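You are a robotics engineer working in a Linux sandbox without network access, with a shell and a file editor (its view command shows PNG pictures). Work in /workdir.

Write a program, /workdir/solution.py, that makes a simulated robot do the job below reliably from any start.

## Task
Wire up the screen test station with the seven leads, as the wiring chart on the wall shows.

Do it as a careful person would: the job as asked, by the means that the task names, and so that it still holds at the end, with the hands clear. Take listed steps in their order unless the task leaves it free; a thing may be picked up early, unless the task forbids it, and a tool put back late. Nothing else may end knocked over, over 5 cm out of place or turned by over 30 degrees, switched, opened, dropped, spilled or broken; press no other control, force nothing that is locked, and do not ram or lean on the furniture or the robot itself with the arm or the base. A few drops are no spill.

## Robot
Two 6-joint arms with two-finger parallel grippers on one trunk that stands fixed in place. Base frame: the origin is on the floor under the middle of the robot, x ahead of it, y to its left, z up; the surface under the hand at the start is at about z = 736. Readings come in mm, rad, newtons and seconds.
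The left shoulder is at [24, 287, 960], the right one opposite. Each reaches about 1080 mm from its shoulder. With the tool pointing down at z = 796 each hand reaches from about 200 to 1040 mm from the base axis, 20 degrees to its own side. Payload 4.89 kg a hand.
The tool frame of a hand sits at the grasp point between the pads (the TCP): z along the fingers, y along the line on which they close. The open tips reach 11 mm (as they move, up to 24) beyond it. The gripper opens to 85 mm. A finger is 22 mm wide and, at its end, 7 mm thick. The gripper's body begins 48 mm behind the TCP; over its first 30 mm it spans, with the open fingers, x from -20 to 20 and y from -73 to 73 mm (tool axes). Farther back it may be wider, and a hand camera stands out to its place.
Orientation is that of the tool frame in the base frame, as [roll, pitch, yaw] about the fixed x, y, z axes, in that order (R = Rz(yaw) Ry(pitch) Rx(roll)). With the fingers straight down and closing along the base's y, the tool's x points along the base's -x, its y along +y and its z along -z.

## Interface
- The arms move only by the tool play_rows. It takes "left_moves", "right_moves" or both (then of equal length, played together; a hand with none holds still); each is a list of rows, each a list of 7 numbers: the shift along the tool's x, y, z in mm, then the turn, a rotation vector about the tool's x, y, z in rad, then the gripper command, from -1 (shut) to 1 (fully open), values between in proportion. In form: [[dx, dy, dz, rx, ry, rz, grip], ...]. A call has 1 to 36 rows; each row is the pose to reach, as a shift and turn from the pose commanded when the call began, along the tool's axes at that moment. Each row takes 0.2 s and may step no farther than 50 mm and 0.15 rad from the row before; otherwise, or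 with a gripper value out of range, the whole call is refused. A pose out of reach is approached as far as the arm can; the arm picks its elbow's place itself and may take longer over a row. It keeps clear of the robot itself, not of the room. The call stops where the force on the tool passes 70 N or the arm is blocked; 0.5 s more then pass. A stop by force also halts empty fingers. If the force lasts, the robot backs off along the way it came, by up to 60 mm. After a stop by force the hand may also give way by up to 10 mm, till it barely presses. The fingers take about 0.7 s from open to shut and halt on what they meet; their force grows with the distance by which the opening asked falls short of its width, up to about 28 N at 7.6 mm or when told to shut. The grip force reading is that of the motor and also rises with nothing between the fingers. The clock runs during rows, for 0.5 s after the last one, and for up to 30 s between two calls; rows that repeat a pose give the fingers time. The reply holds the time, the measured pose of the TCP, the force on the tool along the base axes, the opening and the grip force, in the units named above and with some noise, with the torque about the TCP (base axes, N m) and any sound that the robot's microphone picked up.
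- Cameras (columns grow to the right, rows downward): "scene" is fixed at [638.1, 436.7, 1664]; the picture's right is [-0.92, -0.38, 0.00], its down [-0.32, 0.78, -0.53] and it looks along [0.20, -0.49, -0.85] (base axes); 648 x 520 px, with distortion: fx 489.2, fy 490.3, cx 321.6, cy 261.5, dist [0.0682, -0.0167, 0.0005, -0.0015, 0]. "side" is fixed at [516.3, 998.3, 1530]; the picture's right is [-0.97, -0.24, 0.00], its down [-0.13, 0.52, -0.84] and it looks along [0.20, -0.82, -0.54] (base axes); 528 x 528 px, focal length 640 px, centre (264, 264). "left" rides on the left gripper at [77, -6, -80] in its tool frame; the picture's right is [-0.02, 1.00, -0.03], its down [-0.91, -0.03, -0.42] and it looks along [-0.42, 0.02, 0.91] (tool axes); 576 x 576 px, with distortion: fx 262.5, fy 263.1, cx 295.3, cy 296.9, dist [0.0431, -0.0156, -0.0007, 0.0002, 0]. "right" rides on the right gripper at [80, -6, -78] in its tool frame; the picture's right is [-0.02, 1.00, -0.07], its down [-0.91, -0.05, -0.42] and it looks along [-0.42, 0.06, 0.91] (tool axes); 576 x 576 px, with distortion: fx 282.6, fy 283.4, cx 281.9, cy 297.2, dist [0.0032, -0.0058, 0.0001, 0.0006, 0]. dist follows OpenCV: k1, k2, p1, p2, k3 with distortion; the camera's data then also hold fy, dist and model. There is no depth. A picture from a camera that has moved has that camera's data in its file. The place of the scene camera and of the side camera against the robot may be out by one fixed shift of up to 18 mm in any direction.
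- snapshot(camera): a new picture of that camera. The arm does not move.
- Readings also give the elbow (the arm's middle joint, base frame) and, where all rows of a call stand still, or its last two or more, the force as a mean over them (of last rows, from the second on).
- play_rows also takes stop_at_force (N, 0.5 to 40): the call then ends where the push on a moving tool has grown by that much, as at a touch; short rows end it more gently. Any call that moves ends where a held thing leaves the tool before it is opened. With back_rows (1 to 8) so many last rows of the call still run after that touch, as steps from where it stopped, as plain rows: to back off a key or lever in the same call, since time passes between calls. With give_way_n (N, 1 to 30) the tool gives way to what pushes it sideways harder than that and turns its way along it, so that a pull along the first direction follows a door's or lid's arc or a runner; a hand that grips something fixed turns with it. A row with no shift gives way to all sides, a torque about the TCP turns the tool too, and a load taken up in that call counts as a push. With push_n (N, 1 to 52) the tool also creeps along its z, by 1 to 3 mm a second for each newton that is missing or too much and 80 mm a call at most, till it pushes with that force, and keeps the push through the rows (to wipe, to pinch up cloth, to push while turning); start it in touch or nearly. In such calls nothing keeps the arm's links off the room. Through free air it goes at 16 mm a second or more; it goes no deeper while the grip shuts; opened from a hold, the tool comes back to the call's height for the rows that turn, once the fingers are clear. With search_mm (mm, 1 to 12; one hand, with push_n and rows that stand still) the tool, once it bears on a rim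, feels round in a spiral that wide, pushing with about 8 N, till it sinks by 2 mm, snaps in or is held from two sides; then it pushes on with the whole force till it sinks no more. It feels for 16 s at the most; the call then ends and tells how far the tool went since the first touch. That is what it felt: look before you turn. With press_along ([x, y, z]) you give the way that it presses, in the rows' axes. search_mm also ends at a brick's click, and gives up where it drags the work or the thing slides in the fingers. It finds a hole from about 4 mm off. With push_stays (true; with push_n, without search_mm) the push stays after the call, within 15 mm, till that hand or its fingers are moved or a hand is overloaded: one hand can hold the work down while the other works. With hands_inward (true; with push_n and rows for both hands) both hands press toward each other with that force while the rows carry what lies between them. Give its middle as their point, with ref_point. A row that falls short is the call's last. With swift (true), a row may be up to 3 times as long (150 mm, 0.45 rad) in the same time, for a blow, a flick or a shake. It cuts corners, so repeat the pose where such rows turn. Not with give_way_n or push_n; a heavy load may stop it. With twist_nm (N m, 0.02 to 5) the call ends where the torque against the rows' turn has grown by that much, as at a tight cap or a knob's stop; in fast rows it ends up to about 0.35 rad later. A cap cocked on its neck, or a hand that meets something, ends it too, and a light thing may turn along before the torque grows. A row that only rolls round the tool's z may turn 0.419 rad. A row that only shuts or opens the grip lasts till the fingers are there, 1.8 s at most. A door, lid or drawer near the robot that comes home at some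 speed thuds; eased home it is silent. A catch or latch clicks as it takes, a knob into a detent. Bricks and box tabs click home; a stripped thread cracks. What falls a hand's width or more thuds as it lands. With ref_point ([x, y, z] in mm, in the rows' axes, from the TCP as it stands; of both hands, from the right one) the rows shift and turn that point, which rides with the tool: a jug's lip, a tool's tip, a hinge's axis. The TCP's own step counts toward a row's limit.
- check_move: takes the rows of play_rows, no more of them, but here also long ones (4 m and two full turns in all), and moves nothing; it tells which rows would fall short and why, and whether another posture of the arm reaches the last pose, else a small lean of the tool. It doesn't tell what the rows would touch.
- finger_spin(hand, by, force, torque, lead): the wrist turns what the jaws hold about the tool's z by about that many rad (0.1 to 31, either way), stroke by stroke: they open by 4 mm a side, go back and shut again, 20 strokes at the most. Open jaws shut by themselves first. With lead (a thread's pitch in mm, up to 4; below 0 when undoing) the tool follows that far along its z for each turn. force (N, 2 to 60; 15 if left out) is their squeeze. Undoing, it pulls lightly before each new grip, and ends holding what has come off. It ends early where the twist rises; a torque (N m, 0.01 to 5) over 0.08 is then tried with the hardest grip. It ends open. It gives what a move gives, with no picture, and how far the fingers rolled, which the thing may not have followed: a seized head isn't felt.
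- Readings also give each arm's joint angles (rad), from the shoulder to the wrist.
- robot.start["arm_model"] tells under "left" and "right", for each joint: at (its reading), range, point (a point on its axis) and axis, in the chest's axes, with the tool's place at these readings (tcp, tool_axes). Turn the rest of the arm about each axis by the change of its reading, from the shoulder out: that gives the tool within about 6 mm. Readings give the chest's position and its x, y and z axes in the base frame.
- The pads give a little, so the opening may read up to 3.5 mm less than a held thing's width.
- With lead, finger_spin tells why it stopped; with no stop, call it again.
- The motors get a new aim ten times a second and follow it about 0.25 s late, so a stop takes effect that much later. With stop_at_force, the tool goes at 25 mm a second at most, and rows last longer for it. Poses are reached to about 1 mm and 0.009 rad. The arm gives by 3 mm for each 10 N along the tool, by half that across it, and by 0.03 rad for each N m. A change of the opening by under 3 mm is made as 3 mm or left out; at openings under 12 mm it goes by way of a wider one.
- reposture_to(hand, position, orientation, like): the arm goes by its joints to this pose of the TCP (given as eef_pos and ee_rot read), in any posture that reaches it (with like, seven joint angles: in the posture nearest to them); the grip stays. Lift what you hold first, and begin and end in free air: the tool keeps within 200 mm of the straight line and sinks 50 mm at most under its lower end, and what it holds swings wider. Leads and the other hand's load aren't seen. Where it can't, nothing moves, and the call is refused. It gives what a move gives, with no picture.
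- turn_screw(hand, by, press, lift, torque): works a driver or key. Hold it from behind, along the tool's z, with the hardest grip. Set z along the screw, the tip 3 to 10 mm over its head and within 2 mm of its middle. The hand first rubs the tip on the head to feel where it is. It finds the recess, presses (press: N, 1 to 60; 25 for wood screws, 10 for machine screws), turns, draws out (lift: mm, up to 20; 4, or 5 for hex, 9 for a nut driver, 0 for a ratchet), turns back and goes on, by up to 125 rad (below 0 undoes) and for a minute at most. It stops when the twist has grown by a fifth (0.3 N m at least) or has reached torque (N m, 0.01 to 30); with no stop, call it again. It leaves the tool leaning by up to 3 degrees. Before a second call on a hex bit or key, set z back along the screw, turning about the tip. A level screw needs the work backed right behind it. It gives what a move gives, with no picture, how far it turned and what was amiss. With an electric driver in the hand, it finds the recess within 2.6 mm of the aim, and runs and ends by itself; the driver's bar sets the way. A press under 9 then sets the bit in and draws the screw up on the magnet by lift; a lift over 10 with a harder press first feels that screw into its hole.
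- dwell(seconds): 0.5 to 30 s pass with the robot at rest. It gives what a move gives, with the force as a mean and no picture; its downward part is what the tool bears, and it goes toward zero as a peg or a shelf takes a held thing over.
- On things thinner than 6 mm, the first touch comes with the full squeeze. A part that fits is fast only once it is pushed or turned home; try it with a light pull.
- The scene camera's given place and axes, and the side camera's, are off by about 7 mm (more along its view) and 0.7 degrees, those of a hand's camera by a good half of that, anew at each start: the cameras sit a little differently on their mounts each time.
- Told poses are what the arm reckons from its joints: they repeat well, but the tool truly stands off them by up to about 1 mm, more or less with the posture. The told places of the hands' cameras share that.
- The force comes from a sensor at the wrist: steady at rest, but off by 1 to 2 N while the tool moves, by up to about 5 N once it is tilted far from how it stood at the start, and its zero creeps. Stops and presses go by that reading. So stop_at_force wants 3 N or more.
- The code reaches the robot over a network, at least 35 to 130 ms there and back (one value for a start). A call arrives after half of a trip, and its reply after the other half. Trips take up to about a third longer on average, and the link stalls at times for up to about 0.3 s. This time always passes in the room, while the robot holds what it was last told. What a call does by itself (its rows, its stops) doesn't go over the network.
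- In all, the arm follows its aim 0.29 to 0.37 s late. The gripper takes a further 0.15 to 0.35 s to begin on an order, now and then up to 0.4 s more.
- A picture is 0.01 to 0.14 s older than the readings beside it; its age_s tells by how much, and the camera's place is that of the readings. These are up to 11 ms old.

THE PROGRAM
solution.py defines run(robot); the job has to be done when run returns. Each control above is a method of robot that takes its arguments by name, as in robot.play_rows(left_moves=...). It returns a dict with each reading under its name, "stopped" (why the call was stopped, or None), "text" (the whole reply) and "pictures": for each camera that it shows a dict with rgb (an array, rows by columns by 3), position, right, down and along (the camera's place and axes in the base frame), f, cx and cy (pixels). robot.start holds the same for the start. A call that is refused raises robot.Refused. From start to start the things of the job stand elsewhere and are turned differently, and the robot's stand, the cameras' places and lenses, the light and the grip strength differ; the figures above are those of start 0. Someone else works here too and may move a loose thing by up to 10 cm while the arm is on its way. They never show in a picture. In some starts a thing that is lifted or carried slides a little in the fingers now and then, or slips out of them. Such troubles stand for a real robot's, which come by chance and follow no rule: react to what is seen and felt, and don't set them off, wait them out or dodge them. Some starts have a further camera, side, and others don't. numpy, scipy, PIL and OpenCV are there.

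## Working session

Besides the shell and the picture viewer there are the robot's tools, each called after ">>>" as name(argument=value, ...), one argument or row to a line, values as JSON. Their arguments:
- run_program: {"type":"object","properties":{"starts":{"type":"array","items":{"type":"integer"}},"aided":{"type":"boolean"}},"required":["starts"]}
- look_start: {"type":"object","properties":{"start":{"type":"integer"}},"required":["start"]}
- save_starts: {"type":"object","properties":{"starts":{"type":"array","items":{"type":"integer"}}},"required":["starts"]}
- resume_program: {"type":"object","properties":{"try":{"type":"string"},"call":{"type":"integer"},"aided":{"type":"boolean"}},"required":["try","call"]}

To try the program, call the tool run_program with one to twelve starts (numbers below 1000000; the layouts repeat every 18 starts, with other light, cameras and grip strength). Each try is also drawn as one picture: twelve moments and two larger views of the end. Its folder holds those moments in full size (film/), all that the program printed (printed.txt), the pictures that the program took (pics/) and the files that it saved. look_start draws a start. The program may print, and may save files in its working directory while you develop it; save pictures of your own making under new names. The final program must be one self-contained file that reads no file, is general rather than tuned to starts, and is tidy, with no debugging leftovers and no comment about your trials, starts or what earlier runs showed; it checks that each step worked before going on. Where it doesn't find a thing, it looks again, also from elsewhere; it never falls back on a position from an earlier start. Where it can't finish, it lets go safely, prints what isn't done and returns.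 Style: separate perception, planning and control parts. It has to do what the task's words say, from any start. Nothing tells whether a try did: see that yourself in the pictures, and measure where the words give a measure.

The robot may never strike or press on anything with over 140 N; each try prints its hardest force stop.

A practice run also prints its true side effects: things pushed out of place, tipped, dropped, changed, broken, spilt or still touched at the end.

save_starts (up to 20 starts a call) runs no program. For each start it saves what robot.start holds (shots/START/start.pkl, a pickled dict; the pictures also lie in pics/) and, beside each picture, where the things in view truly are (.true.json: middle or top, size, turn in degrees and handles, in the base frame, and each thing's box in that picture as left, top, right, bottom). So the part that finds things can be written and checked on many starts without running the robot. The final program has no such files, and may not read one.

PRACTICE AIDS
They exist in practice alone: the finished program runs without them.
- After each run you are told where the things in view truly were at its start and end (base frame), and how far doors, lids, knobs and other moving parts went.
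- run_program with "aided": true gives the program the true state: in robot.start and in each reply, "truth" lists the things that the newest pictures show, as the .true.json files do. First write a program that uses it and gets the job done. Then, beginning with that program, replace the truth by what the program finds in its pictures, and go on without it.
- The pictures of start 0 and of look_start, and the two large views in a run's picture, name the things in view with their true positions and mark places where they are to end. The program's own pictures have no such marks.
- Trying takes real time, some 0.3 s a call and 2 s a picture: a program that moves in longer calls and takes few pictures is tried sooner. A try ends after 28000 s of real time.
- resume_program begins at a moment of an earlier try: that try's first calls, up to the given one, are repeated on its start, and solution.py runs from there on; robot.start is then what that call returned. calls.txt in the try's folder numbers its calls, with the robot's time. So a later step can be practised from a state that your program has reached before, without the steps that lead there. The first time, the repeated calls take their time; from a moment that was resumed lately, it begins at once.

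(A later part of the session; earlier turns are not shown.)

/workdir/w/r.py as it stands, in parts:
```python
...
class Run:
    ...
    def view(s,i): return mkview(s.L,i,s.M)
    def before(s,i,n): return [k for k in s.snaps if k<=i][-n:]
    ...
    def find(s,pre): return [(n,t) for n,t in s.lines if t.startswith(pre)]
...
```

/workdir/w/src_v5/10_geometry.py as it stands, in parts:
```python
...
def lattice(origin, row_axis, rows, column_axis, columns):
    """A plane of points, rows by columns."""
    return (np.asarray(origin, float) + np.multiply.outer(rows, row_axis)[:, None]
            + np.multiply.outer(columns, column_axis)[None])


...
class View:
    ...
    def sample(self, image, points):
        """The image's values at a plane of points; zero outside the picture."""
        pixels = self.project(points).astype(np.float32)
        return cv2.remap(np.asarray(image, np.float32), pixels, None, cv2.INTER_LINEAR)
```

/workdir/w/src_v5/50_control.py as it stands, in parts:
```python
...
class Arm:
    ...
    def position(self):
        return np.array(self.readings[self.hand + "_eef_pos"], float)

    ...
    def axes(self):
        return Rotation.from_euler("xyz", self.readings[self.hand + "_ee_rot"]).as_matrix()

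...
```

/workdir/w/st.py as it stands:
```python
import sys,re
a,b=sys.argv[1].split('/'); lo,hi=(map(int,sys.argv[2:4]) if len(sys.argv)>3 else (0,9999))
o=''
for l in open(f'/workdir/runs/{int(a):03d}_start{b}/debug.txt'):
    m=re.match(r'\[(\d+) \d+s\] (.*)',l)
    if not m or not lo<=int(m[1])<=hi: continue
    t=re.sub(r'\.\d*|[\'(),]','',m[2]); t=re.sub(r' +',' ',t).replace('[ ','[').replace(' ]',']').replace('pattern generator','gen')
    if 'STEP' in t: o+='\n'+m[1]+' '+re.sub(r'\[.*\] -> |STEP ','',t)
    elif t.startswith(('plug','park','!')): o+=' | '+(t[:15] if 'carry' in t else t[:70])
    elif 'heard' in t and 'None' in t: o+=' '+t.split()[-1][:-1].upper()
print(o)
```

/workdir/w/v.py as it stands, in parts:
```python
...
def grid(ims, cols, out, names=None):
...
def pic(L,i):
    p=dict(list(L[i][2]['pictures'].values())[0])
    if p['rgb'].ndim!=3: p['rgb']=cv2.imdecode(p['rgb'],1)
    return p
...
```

View /workdir/w/o.png

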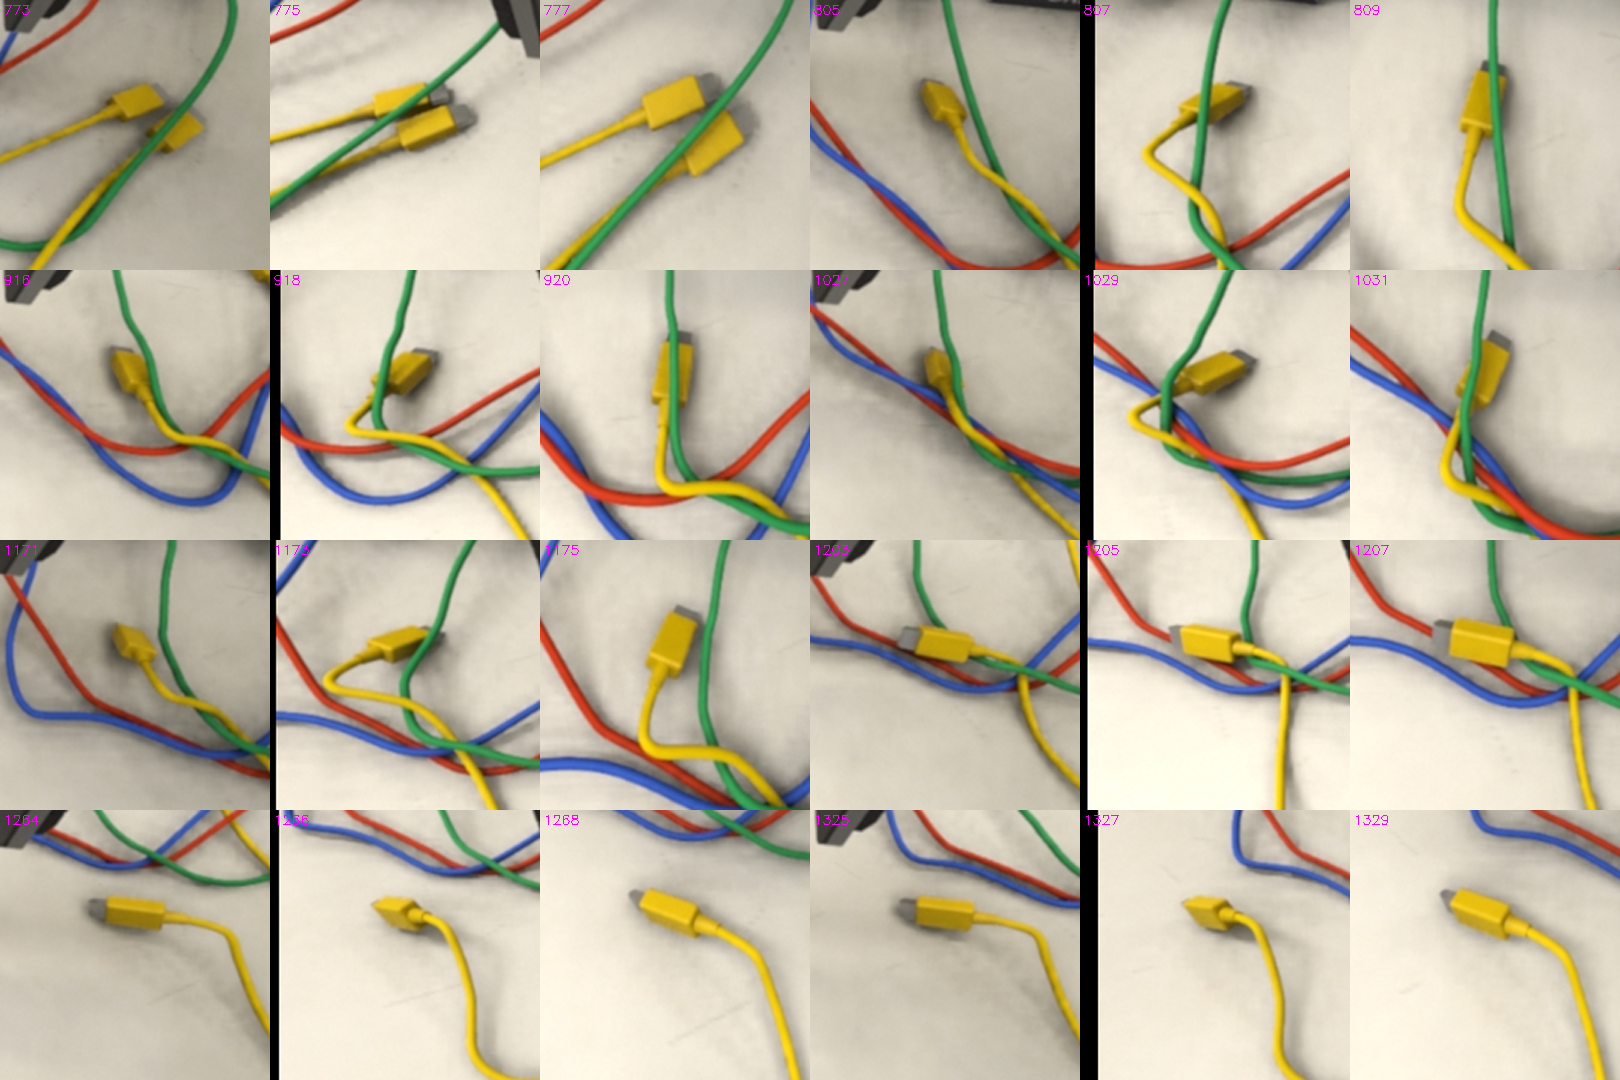

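```bash
cd /workdir/w && python3 st.py 20/31 1400 9999 | sed 's/yellow B gen //; s/! rough yellow B/rough/; s/! caught \[[^]]*\] \[[^]]*\]/C/g' | cut -c1-170; grep -n "^\[8[0-3][0-9] " ../runs/020_start31/debug.txt | grep -v "FILLED\|order" | cut -c1-170
```

```text
1413 right | plug [-135 27 13] [66 -22 -80] 0 hold -6 False 7 None | park [-190 21 3] 41 52 -42 -40
1442 right | plug [-175 12 13] [73 -24 -78] 0 hold -3 False 6 None | park [-228 -10 3] 30 53 -49 40
1471 right | plug [-223 -11 15] [81 -28 -70] 0 hold -6 False 7 [0 -20 -19] | park [-266 -42 3] 25 48 -57 40
1503 right | plug [-255 -43 14] [93 -25 -53] 0 hold -6 False 6 None | park [-294 -84 3] 24 47 -69 40
1532 right | plug [-288 -81 13] [57 -26 -75] 0 hold -3 False 6 None | park [-270 -156 3] 25 38 -32 40
1561 right | plug [-267 -150 14] [40 -25 -79] 0 hold -3 False 6 None | park [-242 -206 3] 24 50 -15 40
1590 right | plug [-242 -201 14] [28 -23 -82] 0 hold -3 False 6 None | park [-204 -242 3] 23 41 -4 -40
1619 right | plug [-200 -241 14] [24 -26 89] 0 hold -3 False 6 None | park [-158 -278 3] 23 29 0 40
1648 right | plug [-159 -268 14] [-0 -23 -87] 0 hold -3 False 6 [0 -20 -19] | park [-196 -310 3] 24 30 0 40 | C | C | C | C | C
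1699 right | plug [-162 -255 15] [-7 -25 -81] 0 hold -10 False 9 [0 -20 -17] | park [-118 -164 3] 24 33 0 -40
1731 right | plug [-119 -171 14] [-7 -25 -72] 0 hold -3 False 6 None | park [-140 -220 3] 12 23 0 40
1760 right | plug [-139 -209 23] [-21 -20 -75] 0 hold -35 False 10 [0 -26 -16] | park [-148 -328 3] 40 45 0 40
1792 right | plug [-143 -315 14] [-72 -26 89] 0 hold -3 False 6 None | park [-102 -350 3] 26 38 47 40 | C | C | C
1833 right | plug [-106 -337 15] [-56 -26 -58] 0 hold -3 False 6 None | park [-144 -378 3] 42 46 31 40 | ! carry stopped | C | C | C | C | C
1881 right | plug [-139 -354 13] [-79 -23 -69] 0 hold -3 False 6 None | park [-98 -400 3] 39 45 54 40 | ! carry stopped | C | C
1918 right | plug [-131 -320 16] [-70 -30 -73] 0 hold -3 False 6 None | park [-190 -360 3] 61 65 47 -40
1947 right | plug [-194 -348 13] [-91 -20 81] 0 hold -3 False 6 [0 -20 -19] | park [-242 -288 3] 28 28 66 -40
1979 right | plug [-256 -257 12] [-100 -15 -85] 0 hold -3 False 6 None | park [-292 -202 3] 37 56 76 40
2008 right | plug [-245 -231 13] [-90 -19 -75] 0 hold -3 False 6 None | park [-314 -132 3] 80 97 66 -40
2037 right | plug [-187 -220 9] [-22 -0 -56] 0 hold -6 False 7 [0 -20 -17] | park [-110 -260 3] 14 43 0 40
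2069 right | plug [-144 -223 14] [-2 -21 -68] 0 hold -75 False 18 [0 24 -20] | rough -75 18 2 | park [-242 -338 3] 114 116 0 40 | C | C | C | C | C
2120 right | plug [-215 -307 13] [-36 -22 -67] 0 hold -3 False 6 None | park [-292 -292 3] 41 71 11 -40
2149 right | plug [-272 -270 9] [-59 -0 -55] 0 hold -3 False 6 None | park [-318 -246 3] 28 28 35 40
2178 right | plug [-250 -243 9] [-39 -0 -52] 0 hold -3 False 6 None | park [-334 -178 3] 65 68 15 40
2207 right | plug [-257 -182 8] [-59 -0 -37] 0 hold -3 False 6 None | park [-314 -132 3] 42 43 34 40
2236 right | plug [-254 -142 8] [-76 -0 -36] 0 hold -3 False 6 None | park [-176 69 3] 35 47 52 40
2265 right | plug [-165 -52 7] [-82 2 -1] 0 hold -27 False 9 [0 -20 -12] | ! missed yellow B -27 14
2297 right | plug [-162 -38 6] [-99 1 -4] 0 hold -131 False 11 [0 -24 -19] | rough -131 11 2 | park [-226 39 3] 77 80 74 0 | ! carry stopped
2330 right | plug [-188 -1 7] [-92 -0 -15] 0 hold -3 False 6 None | park [-94 109 3] 19 72 67 0
2359 right | plug [-128 46 10] [-83 -6 -59] 0 hold -3 False 6 [0 -22 -18] | park [-170 75 3] 25 29 59 40
2391 right | plug [-172 49 9] [-55 -0 -72] 0 hold -3 False 6 [0 -20 -17] | park [-224 41 3] 37 44 31 -40
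2423 right | plug [-220 18 9] [-47 -1 -69] 0 hold -3 False 6 None | park [-268 7 3] 35 40 23 40
2452 right | plug [-249 -4 9] [-32 -0 -69] 0 hold -3 False 6 None | park [-302 -30 3] 41 48 7 40
2481 right | plug [-276 -36 9] [-21 -0 -70] 0 hold -3 False 6 None | park [-312 -82 3] 43 49 0 -40
2510 right | plug [-308 -85 9] [-8 -0 -69] 0 hold -3 False 6 None | park [-334 -178 3] 79 89 0 40
2539 right | plug [-313 -170 8] [17 -1 -36] 0 hold -3 False 6 None | park [-334 -228 3] 36 47 0 40
2568 right | plug [-316 -211 8] [33 0 -52] 0 hold -3 False 6 None | park [-292 -342 3] 112 112 -8 40 | C | C | C | C | C
2616 right | plug [-283 -308 8] [63 0 -57] 0 hold -3 False 6 None | park [-262 -384 3] 53 53 -39 40 | ! carry stopped | C | C | C | C
2661 right | plug [-260 -336 8] [67 0 -20] 0 hold -6 True 2 None | rough -6 2 17 | park [-214 -404 3] 50 50 -43 40 | ! carry stopped | C | C | C | C
2706 right | plug [-242 -368 7] [59 -0 -18] 0 hold -6 True 2 None | rough -6 2 17 | park [-168 -424 3] 30 30 -35 0
2735 right | plug [-176 -394 6] [71 0 -7] 0 hold 5 False 7 [0 -20 -11] | park [-118 -426 3] 28 28 -52 0
2771 right | plug [-125 -418 6] [81 -1 -5] 0 hold 5 False 7 [0 -20 -12] | park [-82 -394 3] 36 36 -62 0
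2805 right | plug [-87 -395 8] [104 8 -6] 0 hold 5 False 7 [0 -20 -15] | park [-86 -216 3] 0 64 -79 0
2837 right | plug [-88 -192 18] [179 -44 -54] 0 hold -67 False 11 [0 -20 -21] | rough -67 11 3 | park [-106 -256 3] 23 42 -64 40
426:[803 1224s] survey 2 yB(-83,-266,-22|92) yB(-86,-121,7|81) extra []
428:[803 1224s] STEP ('yellow', 'B') [ -86.5 -121.1    7. ] -> pattern generator right
429:[809 1235s] guess 3 [(10.9, 0, 0.92), (10.8, 0, 0.92), (10.9, 5, 0.9), (11.0, -57, 0.63), (10.6, 61, 0.64)]
430:[809 1235s] grasps True -3:12.0/1.5 -6:13.1/2.0 -10:17.0/3.1 5:17.7/7.8 13:18.3/8.8 -27:30.3/28.1 -35:15.9/13.7 -43:22.7/22.0 -51:23.7/23.0 -59:23.1/22.4 -67:17.5/16.
431:[809 1235s] plug [ -89.4 -116.6   10.9] [-14.9 -24.    0.4] 0.92 hold -3 True 1.5 [  0.   20.  -16.4]
432:[811 1239s] settle yellow dz 5.28 [-14.9 -23.9  -0.3] 0.971 0.9
433:[813 1244s] parted [  0.   20.  -16.4] [ 1.   0.4 -0.1]
434:[814 1244s] drift [ -2. -14.  -0.] 0
435:[816 1246s] drift [-10.  -10.9  -0. ] 5
436:[818 1248s] drift [ -5.9 -12.6  -0. ] 0
437:[820 1251s]    >> stopped in row 5 (right hand): the force on the tool changed by as much as was asked; the commanded pose now lies on the row's line, as far along as
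438:[820 1251s] down [ 0.1  0.3 -4.9] [1.  1.2 1.2] opening 21.6/22.1
439:[820 1251s] ! missed ('yellow', 'B') -3 21.6
441:[836 1274s] survey 2 yB(-71,-273,-14|93) yB(-77,-184,-52|85) extra []
443:[836 1274s] STEP ('yellow', 'B') [ -77.7 -184.4    7. ] -> pattern generator right
```

```bash
cd /workdir/w && python3 - <<'E'
from r import *
R=Run('20/31')
S=[k for k in R.snaps if 810<=k<=820 or 843<=k<=853 or 921<=k<=931 or 1032<=k<=1041]
print(S)
grid([pic(R.L,k)['rgb'][::-1,::-1][:400,90:490] for k in S],4,'/workdir/w/o.png',S)
E
```

```text
[811, 814, 816, 818, 844, 847, 849, 851, 922, 925, 927, 929, 1033, 1036, 1038, 1040]
```

View /workdir/w/o.png

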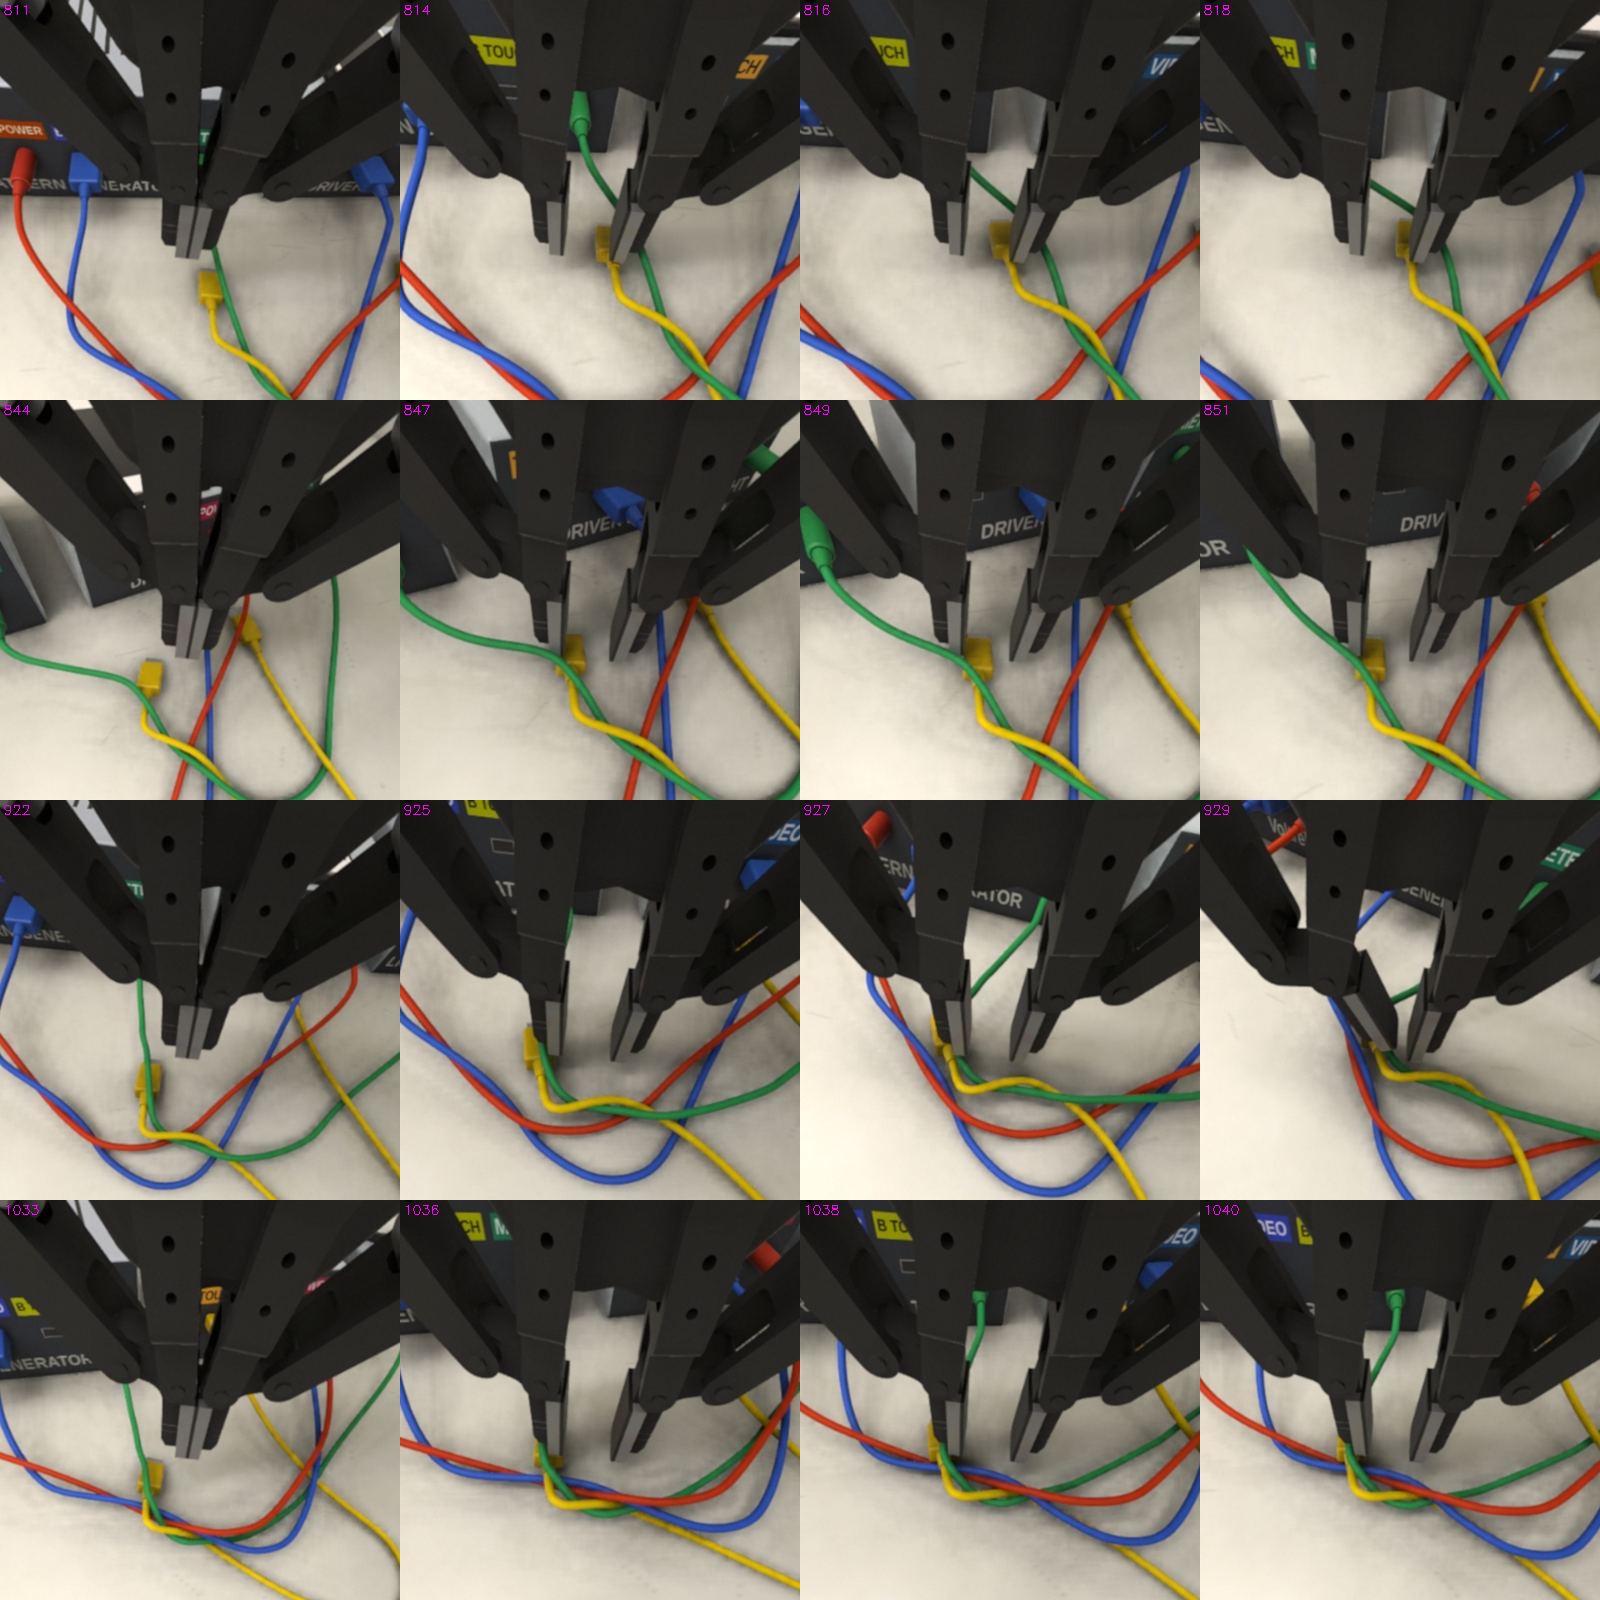

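```bash
cd /workdir/w && cat > s2.py <<'E'
import glob,re,numpy as np
def vec(t): return [np.array(x.split(),float) for x in re.findall(r'\[([-\d. e+]*)\]',t)]
def steps(d):
    S=[]
    for l in open(d+'/debug.txt'):
        m=re.match(r'\[(\d+) \d+s\] (.*)',l)
        if not m: continue
        n,t=int(m[1]),m[2]
        if 'STEP' in t: S.append(dict(n=n,lead=re.sub(r'\W','',t[5:t.find(')')]),press=t[0]=='!',drift=[],ev=[],run=d[-12:].replace('_start','/').lstrip('s/')))
        if not S: continue
        s=S[-1]
        if t.startswith('plug '):
            v=vec(t); s['p'],s['a']=v[:2]; h=t.split('hold ')[1].split(); s['hold'],s['firm'],s['cost']=float(h[0]),h[1]=='True',float(h[2]); s['entry']=len(v)>2
        if t.startswith('park'): s['park']=vec(t)[0]; s['turn']=float(t.split()[-2]); s['room']=float(t.split()[-4])
        if t.startswith('drift'): s['drift'].append(round(vec(t)[0][1]))
        if t.startswith('deferred'): s['def']=True
        if t.startswith('!'): s['ev'].append(t.split()[1])
        if 'snap' in t: s['snap']=True
    return S
ALL={d:steps(d) for d in sorted(glob.glob('/workdir/runs/017_*')+glob.glob('/workdir/runs/02[0-9]_*'))}
if __name__=='__main__':
    print('drifts')
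    for d,S in ALL.items():
        for s in S:
            if s['drift'] and (len(s['drift'])>1 or 'missed' in s['ev']): print(s['run'],s['n'],s['hold'],s['drift'],s['ev'],'IN' if 'snap' in s else '')
    print('n parted',sum(bool(s['drift']) for S in ALL.values() for s in S))
    print('edge')
    for d,S in ALL.items():
        e=[(s['n'],s['lead'],int(s['a'][1]),int(s['a'][2])) for s in S if 'a' in s and abs(s['a'][2])>30 and 'def' not in s]
        if e and '020_start31' not in d: print(d[-12:],e)
E
python3 s2.py
```

```text
drifts
017/16 270 -3.0 [-1, 0] ['too'] 
017/17 322 -3.0 [5, 1, 0] [] IN
017/22 490 -3.0 [-4, -1] ['no', 'doubts', 'doubts'] 
017/22 1075 -6.5 [0] ['missed', 'doubts', 'doubts'] 
017/23 271 -10.0 [0] ['missed'] 
017/23 398 -3.0 [6, 5, 1] ['missed'] 
017/23 548 -6.5 [0] ['missed'] 
017/24 537 -6.5 [0] ['missed'] 
017/24 851 -3.0 [2, 0] ['no'] 
017/25 329 -83.5 [4, 0] ['rough'] 
017/25 559 -3.0 [2, 0] ['no'] 
017/26 616 -35.5 [-10] ['missed'] 
017/26 644 -43.5 [17, 14, 14] ['missed'] 
017/26 707 -35.5 [-23, -20, -8] ['missed', 'caught', 'doubts', 'doubts'] 
017/26 1320 -10.0 [0] ['missed', 'doubts', 'doubts'] 
017/26 1414 -10.0 [-1] ['missed'] 
017/27 318 -3.0 [3, 0] [] IN
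017/28 748 -67.5 [-24, -22, -10] ['missed'] 
017/30 240 -3.0 [0] ['missed'] 
017/30 478 -3.0 [2, 1] [] IN
020/20 672 -91.5 [-8, -1] [] 
020/20 706 -139.5 [-9, -5, -2] ['rough'] 
020/31 803 -3.0 [-14, -11, -13] ['missed'] 
020/31 836 -6.5 [8, 3, 8] ['missed'] 
020/31 869 -10.0 [10, 12, 5] ['carry', 'caught'] 
020/31 914 -3.0 [24, 19, 8] ['missed'] 
020/31 1025 -6.5 [18, 15, 1] ['missed'] 
020/31 1057 5.0 [19, 5, -5] ['missed'] 
020/31 1090 -3.0 [18, 5, -3] ['rough', 'carry'] 
020/31 1127 13.0 [-5, -3, -3] ['rough', 'caught'] 
020/31 2265 -27.5 [6, 4, 0] ['missed'] 
020/31 2735 5.0 [3, 2, 0] [] 
020/31 2771 5.0 [3, 1] [] 
020/31 2837 -67.5 [-1, 0] ['rough'] 
020/32 840 -3.0 [2, 0] ['no'] 
020/33 941 13.0 [2, -3, -1] ['carry', 'carry', 'caught'] 
020/33 1026 13.0 [10, 9] ['missed'] 
020/33 1056 -3.0 [11] ['missed'] 
020/33 1084 -107.5 [11, 5, 3] ['missed'] 
020/33 1118 -99.5 [14, 12, 6] [] 
020/39 695 -10.0 [14, 13, 21] ['missed'] 
020/39 1172 -35.5 [-6, -1] [] 
020/49 910 -3.0 [12, 15, 15] ['missed'] 
n parted 168
edge
/017_start23 [(498, 'blueA', 5, 40), (523, 'blueA', 6, 40), (548, 'blueA', 6, 40)]
/020_start33 [(894, 'yellowB', -6, 64), (941, 'yellowB', -25, 53), (984, 'yellowB', -15, 37)]
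/020_start39 [(829, 'yellowB', 0, 75), (858, 'yellowB', 0, 75)]
```

```bash
cd /workdir/w && cat > s3.py <<'E'
from s2 import *
rows=[]
for d,S in ALL.items():
    for i,s in enumerate(S):
        if 'park' not in s or ('020_start31' in d and s['n']>1200): continue
        nx=[t for t in S[i+1:i+4] if t['lead']==s['lead'] and 'p' in t]
        if not nx: continue
        t=min(nx,key=lambda t:np.linalg.norm((t['p']-s['park'])[:2]))
        way=(s['park']-s['p'])[:2]; L=np.linalg.norm(way); e=(t['p']-s['park'])[:2]
        print('%s %d %s h%.0f L%.0f turn%.0f room%.0f | along %.0f across %.0f (du %.0f dv %.0f) yaw %.0f p%.0f r%.0f cost %.0f %s %s'%(s['run'],s['n'],s['lead'][0],s['hold'],L,s['turn'],s['room'],e@way/L,np.cross(np.append(way,0),np.append(e,0))[2]/L,*e,*t['a'],t['cost'],'' if t is S[i+1] else 'later',' '.join(s['ev'])))
E
python3 s3.py
```

```text
017/16 186 g h-3 L116 turn0 room42 | along -23 across 6 (du 10 dv 21) yaw -43 p-5 r0 cost 3 later carry carry
017/16 270 g h-3 L51 turn23 room24 | along -5 across 3 (du 4 dv -4) yaw -67 p-5 r0 cost 0  too
017/16 825 y h-36 L77 turn-15 room25 | along -6 across -0 (du 6 dv 0) yaw 35 p1 r1 cost 1  
017/17 455 g h13 L61 turn0 room28 | along -0 across 1 (du 0 dv 1) yaw -7 p0 r0 cost 0  
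017/17 670 b h-28 L135 turn0 room24 | along 0 across 2 (du 2 dv -0) yaw -5 p-5 r1 cost 0  
017/22 324 r h-44 L131 turn9 room24 | along -11 across 14 (du -5 dv -17) yaw 16 p-9 r0 cost 8  
017/22 621 y h-28 L61 turn0 room25 | along 3 across 0 (du -0 dv 3) yaw 14 p1 r4 cost 0  carry
017/22 1167 b h-10 L91 turn0 room24 | along 48 across 27 (du -1 dv -56) yaw 39 p1 r5 cost 0 later carry carry caught
017/22 1208 b h-3 L104 turn-40 room27 | along 23 across 41 (du 39 dv -26) yaw 39 p1 r5 cost 0 later carry carry caught
017/22 1249 b h-44 L115 turn-50 room44 | along -4 across 1 (du -1 dv 4) yaw 39 p1 r5 cost 0  
017/23 460 b h-36 L80 turn0 room23 | along -51 across -81 (du 81 dv 51) yaw 10 p6 r40 cost 13  carry caught
017/23 827 b h-36 L49 turn24 room24 | along -3 across 2 (du 1 dv 3) yaw -24 p0 r-3 cost 1 later 
017/25 329 g h-84 L58 turn0 room28 | along -11 across -4 (du 6 dv 10) yaw -20 p1 r0 cost 6  rough
017/25 464 r h-28 L52 turn18 room26 | along 8 across -2 (du -6 dv -6) yaw -54 p-4 r0 cost 0  
017/26 1169 b h-140 L82 turn-45 room26 | along -47 across 52 (du 61 dv -34) yaw 12 p0 r2 cost 3  rough carry caught doubts
017/26 1442 b h-28 L70 turn0 room24 | along -17 across 16 (du 22 dv -8) yaw -15 p0 r-3 cost 0  rough doubts
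017/27 694 g h-36 L70 turn22 room24 | along -1 across 19 (du 2 dv -19) yaw -38 p-19 r0 cost 0  
017/28 121 y h-28 L51 turn0 room24 | along 1 across -0 (du 0 dv 1) yaw 11 p1 r4 cost 0  
017/28 906 g h-140 L53 turn13 room28 | along 12 across -7 (du -11 dv 9) yaw -41 p0 r0 cost 0  
017/28 1027 g h-3 L211 turn0 room25 | along -44 across -23 (du 30 dv -39) yaw -23 p-19 r0 cost 8  carry carry
017/30 783 y h-140 L59 turn0 room24 | along -67 across 28 (du -35 dv 64) yaw 41 p4 r0 cost 8  rough
017/30 815 y h-28 L87 turn-16 room26 | along -37 across 19 (du 41 dv -2) yaw 49 p2 r2 cost 1 later carry caught
017/30 850 y h-76 L55 turn-23 room24 | along -33 across -13 (du -23 dv 28) yaw 49 p2 r2 cost 1  
017/30 879 y h-3 L67 turn-24 room24 | along -76 across 4 (du 16 dv 74) yaw 58 p3 r1 cost 1  carry carry carry caught
017/30 1031 r h-28 L101 turn0 room24 | along 16 across -13 (du 12 dv 17) yaw 14 p1 r0 cost 0  
020/18 216 b h-28 L51 turn0 room28 | along -1 across 4 (du 3 dv -2) yaw -8 p0 r-1 cost 0  
020/18 805 r h-28 L58 turn-1 room24 | along -1 across -5 (du 2 dv 4) yaw 37 p-0 r0 cost 1  
020/19 688 g h-6 L98 turn0 room32 | along 1 across 2 (du -1 dv 2) yaw 42 p1 r0 cost 0  cord
020/19 878 y h13 L52 turn-1 room34 | along -0 across -0 (du 1 dv -0) yaw 27 p1 r4 cost 0  
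020/19 952 y h-44 L134 turn45 room24 | along -0 across 2 (du -2 dv -1) yaw -46 p-4 r-0 cost 0  
020/20 153 r h-28 L104 turn0 room24 | along 9 across 20 (du 2 dv -22) yaw -33 p3 r0 cost 0  
020/20 355 y h-3 L137 turn72 room24 | along -12 across -3 (du -0 dv -12) yaw -34 p0 r-12 cost 9 later 
020/20 672 g h-92 L63 turn0 room24 | along -20 across 1 (du 15 dv -13) yaw -12 p1 r0 cost 11  
020/20 706 g h-140 L50 turn0 room37 | along -3 across -8 (du -7 dv 6) yaw 1 p0 r0 cost 1  rough
020/20 743 g h-3 L71 turn0 room24 | along -46 across -70 (du 41 dv 73) yaw 37 p0 r0 cost 0  carry carry caught
020/20 931 b h-76 L79 turn-33 room24 | along 10 across 63 (du 11 dv -63) yaw -24 p-20 r-1 cost 0  
020/31 771 y h-28 L209 turn45 room23 | along -24 across -11 (du 11 dv -24) yaw -15 p-24 r0 cost 2  
020/31 869 y h-10 L61 turn0 room19 | along -18 across 0 (du 14 dv -10) yaw -10 p-17 r-4 cost 1  carry caught
020/31 947 y h-36 L86 turn0 room24 | along -1 across -3 (du 3 dv 2) yaw 4 p-2 r3 cost 0  
020/31 1127 y h13 L63 turn0 room24 | along -5 across 48 (du -1 dv -48) yaw 78 p-1 r-57 cost 11 later rough caught
020/31 1169 y h-140 L81 turn0 room28 | along 26 across 30 (du -22 dv -32) yaw 64 p-26 r-85 cost 6 later rough
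020/32 765 r h-60 L45 turn0 room24 | along -4 across 4 (du 4 dv 5) yaw -15 p-4 r0 cost 0  
020/33 847 y h-60 L131 turn48 room19 | along -3 across -7 (du 6 dv -5) yaw -29 p-7 r65 cost 6 later 
020/33 894 y h-3 L98 turn4 room13 | along -20 across -12 (du 17 dv -16) yaw -10 p-25 r54 cost 9  
020/33 941 y h13 L107 turn0 room24 | along -120 across 12 (du 30 dv -117) yaw -33 p-15 r38 cost 2  carry carry caught
020/33 1118 y h-100 L76 turn41 room24 | along -27 across -8 (du 20 dv -20) yaw -40 p-1 r0 cost 1  
020/36 215 b h-28 L51 turn0 room28 | along -0 across 3 (du 2 dv -2) yaw -6 p0 r-3 cost 0  
020/37 842 y h-76 L50 turn45 room24 | along 11 across -63 (du -9 dv 63) yaw -48 p1 r0 cost 1  
020/38 154 r h-28 L105 turn0 room24 | along 8 across 22 (du 5 dv -23) yaw -33 p3 r0 cost 0  
020/38 627 g h-36 L78 turn0 room24 | along 7 across -8 (du -1 dv 10) yaw 21 p11 r0 cost 7  
020/39 489 g h-28 L51 turn5 room25 | along 3 across -5 (du -3 dv -5) yaw -41 p-8 r0 cost 0  
020/39 829 y h13 L53 turn75 room24 | along -4 across -7 (du -3 dv -7) yaw -56 p-0 r76 cost 6  
020/39 858 y h-3 L59 turn31 room24 | along 4 across 3 (du 1 dv -5) yaw -64 p-9 r1 cost 0  
020/39 1036 r h-36 L92 turn-28 room24 | along -68 across 9 (du -4 dv 68) yaw 39 p5 r0 cost 9  blocked carry carry
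020/39 1088 r h-44 L108 turn-14 room24 | along -14 across 2 (du 0 dv -14) yaw 61 p1 r0 cost 1  carry carry
020/39 1172 r h-36 L77 turn-36 room24 | along -6 across 11 (du 11 dv 4) yaw 3 p-0 r0 cost 0  
020/44 626 r h-44 L73 turn0 room24 | along -1 across -2 (du -2 dv 2) yaw -9 p-4 r0 cost 0  
020/49 830 y h-28 L123 turn51 room15 | along -1 across -3 (du 3 dv -1) yaw -25 p-5 r-3 cost 0  
020/49 942 y h-28 L96 turn14 room24 | along -34 across -28 (du 40 dv -18) yaw -18 p-2 r4 cost 0  
```

```bash
cd /workdir/w && python3 r.py m 20/31 0 700 && grep -h "order" ../runs/020_start31/debug.txt | head -12 | cut -c1-200
```

```text
[86 125s] order ['rA', 'yA', 'bA', 'bB', 'gm', 'rB', 'yB'] [('rbA', 1.6), ('ryA', 0.5), ('ryA', 0.5), ('bgm', 2.0), ('grB', 1.2), ('gyB', 1.0), ('gyB', 0.5)]
[134 192s] order ['rA'] []
[181 261s] order ['bA', 'yA', 'bB', 'gm', 'rB', 'yB'] [('bgm', 2.0), ('grB', 1.1), ('gyB', 1.0), ('gyB', 0.6)]
[230 338s] order ['bA'] []
[276 406s] order ['yA', 'bB', 'gm', 'rB', 'yB'] [('bgm', 2.0), ('grB', 1.1), ('gyB', 1.0), ('gyB', 0.6)]
[294 434s] order ['yA', 'bB', 'gm', 'rB', 'yB'] [('bgm', 2.0), ('grB', 1.1), ('gyB', 1.0), ('gyB', 0.6)]
[343 509s] order ['yA'] []
[389 581s] order ['bB', 'gm', 'rB', 'yB'] [('bgm', 2.0), ('grB', 1.1), ('gyB', 1.0), ('gyB', 0.6)]
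[439 659s] order ['bB'] []
[486 727s] order ['gm', 'rB', 'yB'] [('grB', 1.1), ('gyB', 1.0), ('gyB', 0.6)]
[504 754s] order ['gm', 'rB', 'yB'] [('grB', 1.1), ('gyB', 1.0), ('gyB', 0.6)]
[550 827s] order ['gm'] []
```

View /workdir/w/o.png

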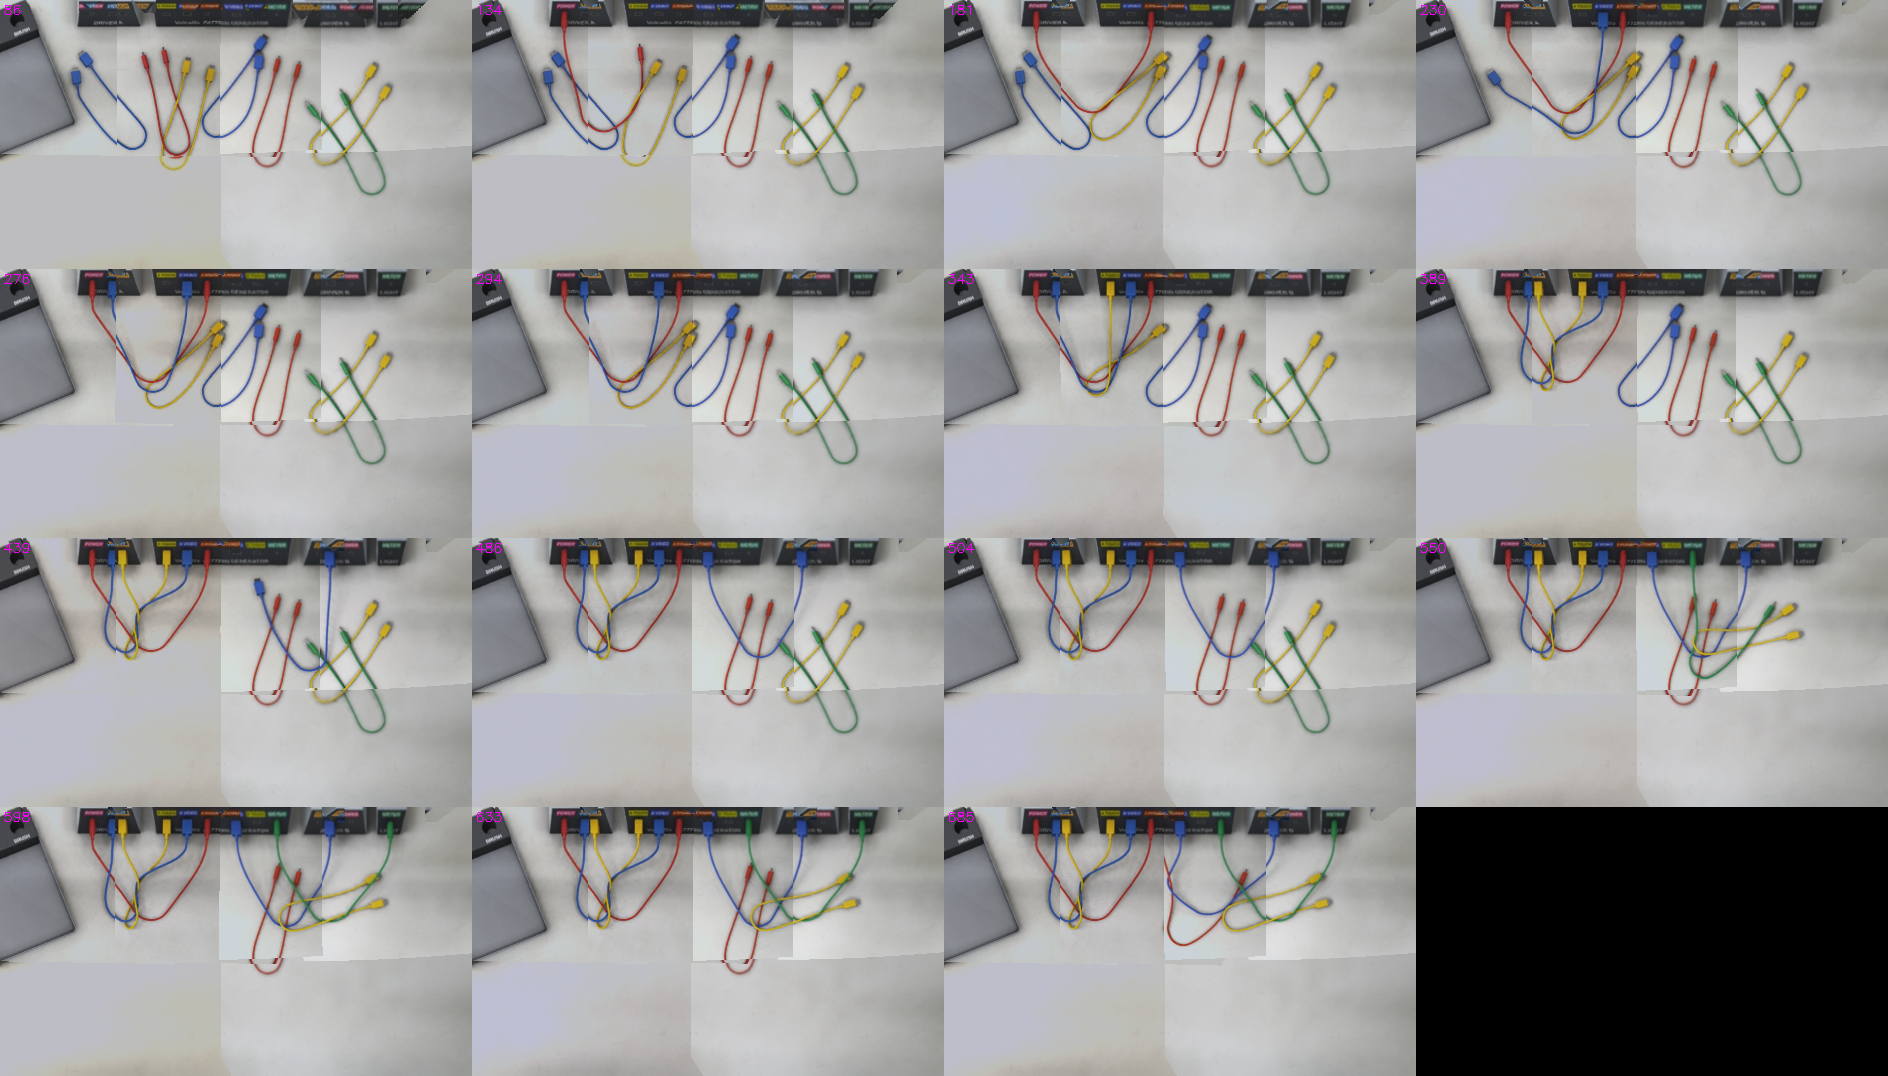

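```bash
cd /workdir/w && cat t27.py; awk -F'[][ ]' '{n=$2} (n>=2207&&n<=2216)||(n>=2330&&n<=2340)||(n>=2539&&n<=2548)||(n>=2661&&n<=2673)||(n>=2706&&n<=2718)' ../runs/020_start31/debug.txt | grep "grasps\|plug\|settle\|down\|held" | cut -c1-130; ls ../runs/020_start31/ ../runs/020_start31/film | head -30
```

```text
from r import *
sol.print=lambda *a:0
for s in sys.argv[1:]:
    R=Run(s); S=[(i,n,t) for i,(n,t) in enumerate(R.lines) if t.startswith(('STEP','! STEP'))]+[(len(R.lines),0,'')]
    for (i,n,t),(j,_,_) in zip(S,S[1:]):
        if not t.startswith('STEP'): continue
        T=[x for _,x in R.lines[i:j]]; txt=' '.join(T)
        m=re.match(r"STEP \('(\w+)'.*\[(.*)\] -> .* (\w+)$",t); loc=array(m[2].split(),float); h=m[3]
        if not any(x.startswith('plug') for x in T): continue
        pl=[x for x in T if x.startswith('plug')][0]; q=float(re.search(r'(\S+) hold',pl)[1])
        if loc[0]<-75 and q>.75: continue
        st=R.at(n); vs=[R.view(k) for k in [k for k in R.snaps if k>n][:3]]
        plug,sh=measure_plug(Plug(m[1],st.point(*loc),np.eye(3)),vs,st)
        al=float(re.search(r'hold (\S+)',pl)[1])
        g=plan_grasp(plug,vs,st,h,[],[])
        if g is None: print(s,n,'none'); continue
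        if g.hold.along!=al or q<.75 or 'missed' in txt: print(s,n,m[1],loc[:2].round(),plug.angles.round(),'q',q,round(plug.quality,2),len(sh),'|',al,'->',g.hold.along,g.firm,round(g.cost,1),g.entry is not None,'def' if 'deferred' in txt else 'MISS' if 'missed' in txt else 'ok',flush=True)
[2213 3818s] grasps False -3:6.0/6.8 -6:6.4/7.2 -10:6.9/7.7 5:7.0/7.8 13:8.0/8.8 -27:10.6/9.2 -35:21.8/12.3 -43:26.3/23.5 -51:17.8
[2213 3818s] plug [-257.  -182.6    8.2] [-59.3  -0.8 -37.8] 0.92 hold -3 False 6.0 None
[2215 3822s] settle yellow dz 2.84 [-59.1  -0.5 -38.9] 0.974 0.91
[2216 3826s] down [ 0.   0.7 -0.1] [ 0.5 -0.6  0.4] opening 23.5/23.5
[2336 4057s] grasps False -3:6.0/6.8 -6:6.4/7.2 -10:6.9/7.7 5:7.0/7.8 13:8.0/8.8 -27:17.5/15.4 -35:21.8/13.1 -43:29.3/19.1 -51:18.
[2336 4057s] plug [-188.    -1.6    7.5] [-92.2  -0.3 -15.1] 0.88 hold -3 False 6.0 None
[2338 4063s] settle yellow dz 1.64 [-92.4   0.7 -14.9] 0.971 0.9
[2339 4066s] down [ 0.5 -0.4 -0.8] [0.7 0.2 1.3] opening 23.2/23.4
[2340 4068s] held [-3.4  0.7 20. ] width 17.1/15.1 False
[2545 4471s] grasps False -3:6.0/6.8 -6:6.4/7.2 -10:6.9/7.7 5:7.0/7.8 13:8.0/8.8 -27:12.7/12.1 -35:23.2/16.7 -43:32.9/27.1 -51:20.
[2545 4471s] plug [-313.8 -170.2    8. ] [ 17.7  -1.  -36.4] 0.85 hold -3 False 6.0 None
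[2547 4475s] settle yellow dz 2.46 [ 17.8  -0.1 -38.4] 0.975 0.87
[2548 4478s] down [ 1.2 -0.2 -0.2] [-0.1  0.2  0.1] opening 23.2/23.6
[2667 4697s] grasps False -3:6.0/6.8 -6:2.2/7.2 -10:2.6/7.7 5:7.0/7.8 13:8.0/8.8 -27:20.8/12.1 -35:22.5/18.9 -43:29.3/24.9 -51:17.
[2667 4697s] plug [-260.2 -336.7    8.7] [ 67.8   0.1 -20.4] 0.79 hold -6.5 True 2.2 None
[2669 4703s] settle yellow dz 3.18 [ 68.1   1.5 -25.6] 0.976 0.82
[2670 4706s] down [-0.9 -0.3  0.1] [-0.7  0.  -0.1] opening 22.7/23.0
[2671 4708s] held [-5.5  0.3 21.2] width 17.6/15.2 False
[2712 4775s] grasps False -3:6.0/6.8 -6:2.2/7.2 -10:3.3/7.7 5:7.0/7.8 13:8.0/8.8 -27:18.6/9.2 -35:22.5/13.8 -43:32.2/24.2 -51:23.6
[2712 4775s] plug [-242.4 -368.6    7.7] [ 59.   -0.2 -18.8] 0.82 hold -6.5 True 2.2 None
[2714 4780s] settle yellow dz 2.06 [ 59.6   1.8 -19.6] 0.976 0.83
[2715 4784s] down [ 0.6  0.8 -0.2] [-0.1  0.5  0.5] opening 23.2/22.9
[2716 4785s] held [-7.  -0.8 22.2] width 17.6/15.2 False
../runs/020_start31/:
calls.txt
debug.txt
film
film.png
log.pkl
pics
printed.txt
solution.py

../runs/020_start31/film:
00_0s.png
01_84s.png
02_242s.png
03_472s.png
04_898s.png
05_1230s.png
06_1867s.png
07_2553s.png
08_3150s.png
09_3678s.png
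10_4522s.png
11_5077s.png
```

```bash
cd /workdir/w && cat > c2.py <<'E'
from r import *
import glob
runs={}
for d in sorted(glob.glob('/workdir/runs/01[3-7]_*')+glob.glob('/workdir/runs/020_*')):
    if 'EXACT' in open(d+'/debug.txt').read() : runs[int(d.split('start')[1])%18]=d
out=[];names=[]
for k,d in sorted(runs.items()):
    R=Run('%d/%s'%(int(d.split('/')[-1][:3]),d.split('start')[1])); st=R.st
    n=R.find('survey')[0][0]
    V=[R.view(i) for i in R.before(n,6)]
    w=min(V,key=lambda w:w.position[1])
    P=lattice(st.origin,st.axes[:,0],np.arange(100,-400,-2.),st.axes[:,1],np.arange(-300,-700,-2.))
    im=np.ascontiguousarray(np.clip(w.sample(w.rgb,P)*190,0,255).astype(np.uint8))
    for v in (-400,-500,-600): im[::4,(-300-v)//2]=(255,0,0)
    out.append(im); names.append('%d y%.1f'%(k,st.yaw))
grid(out,9,'/workdir/w/o.png',names)
E
python3 c2.py
```

```text
(no output)
```

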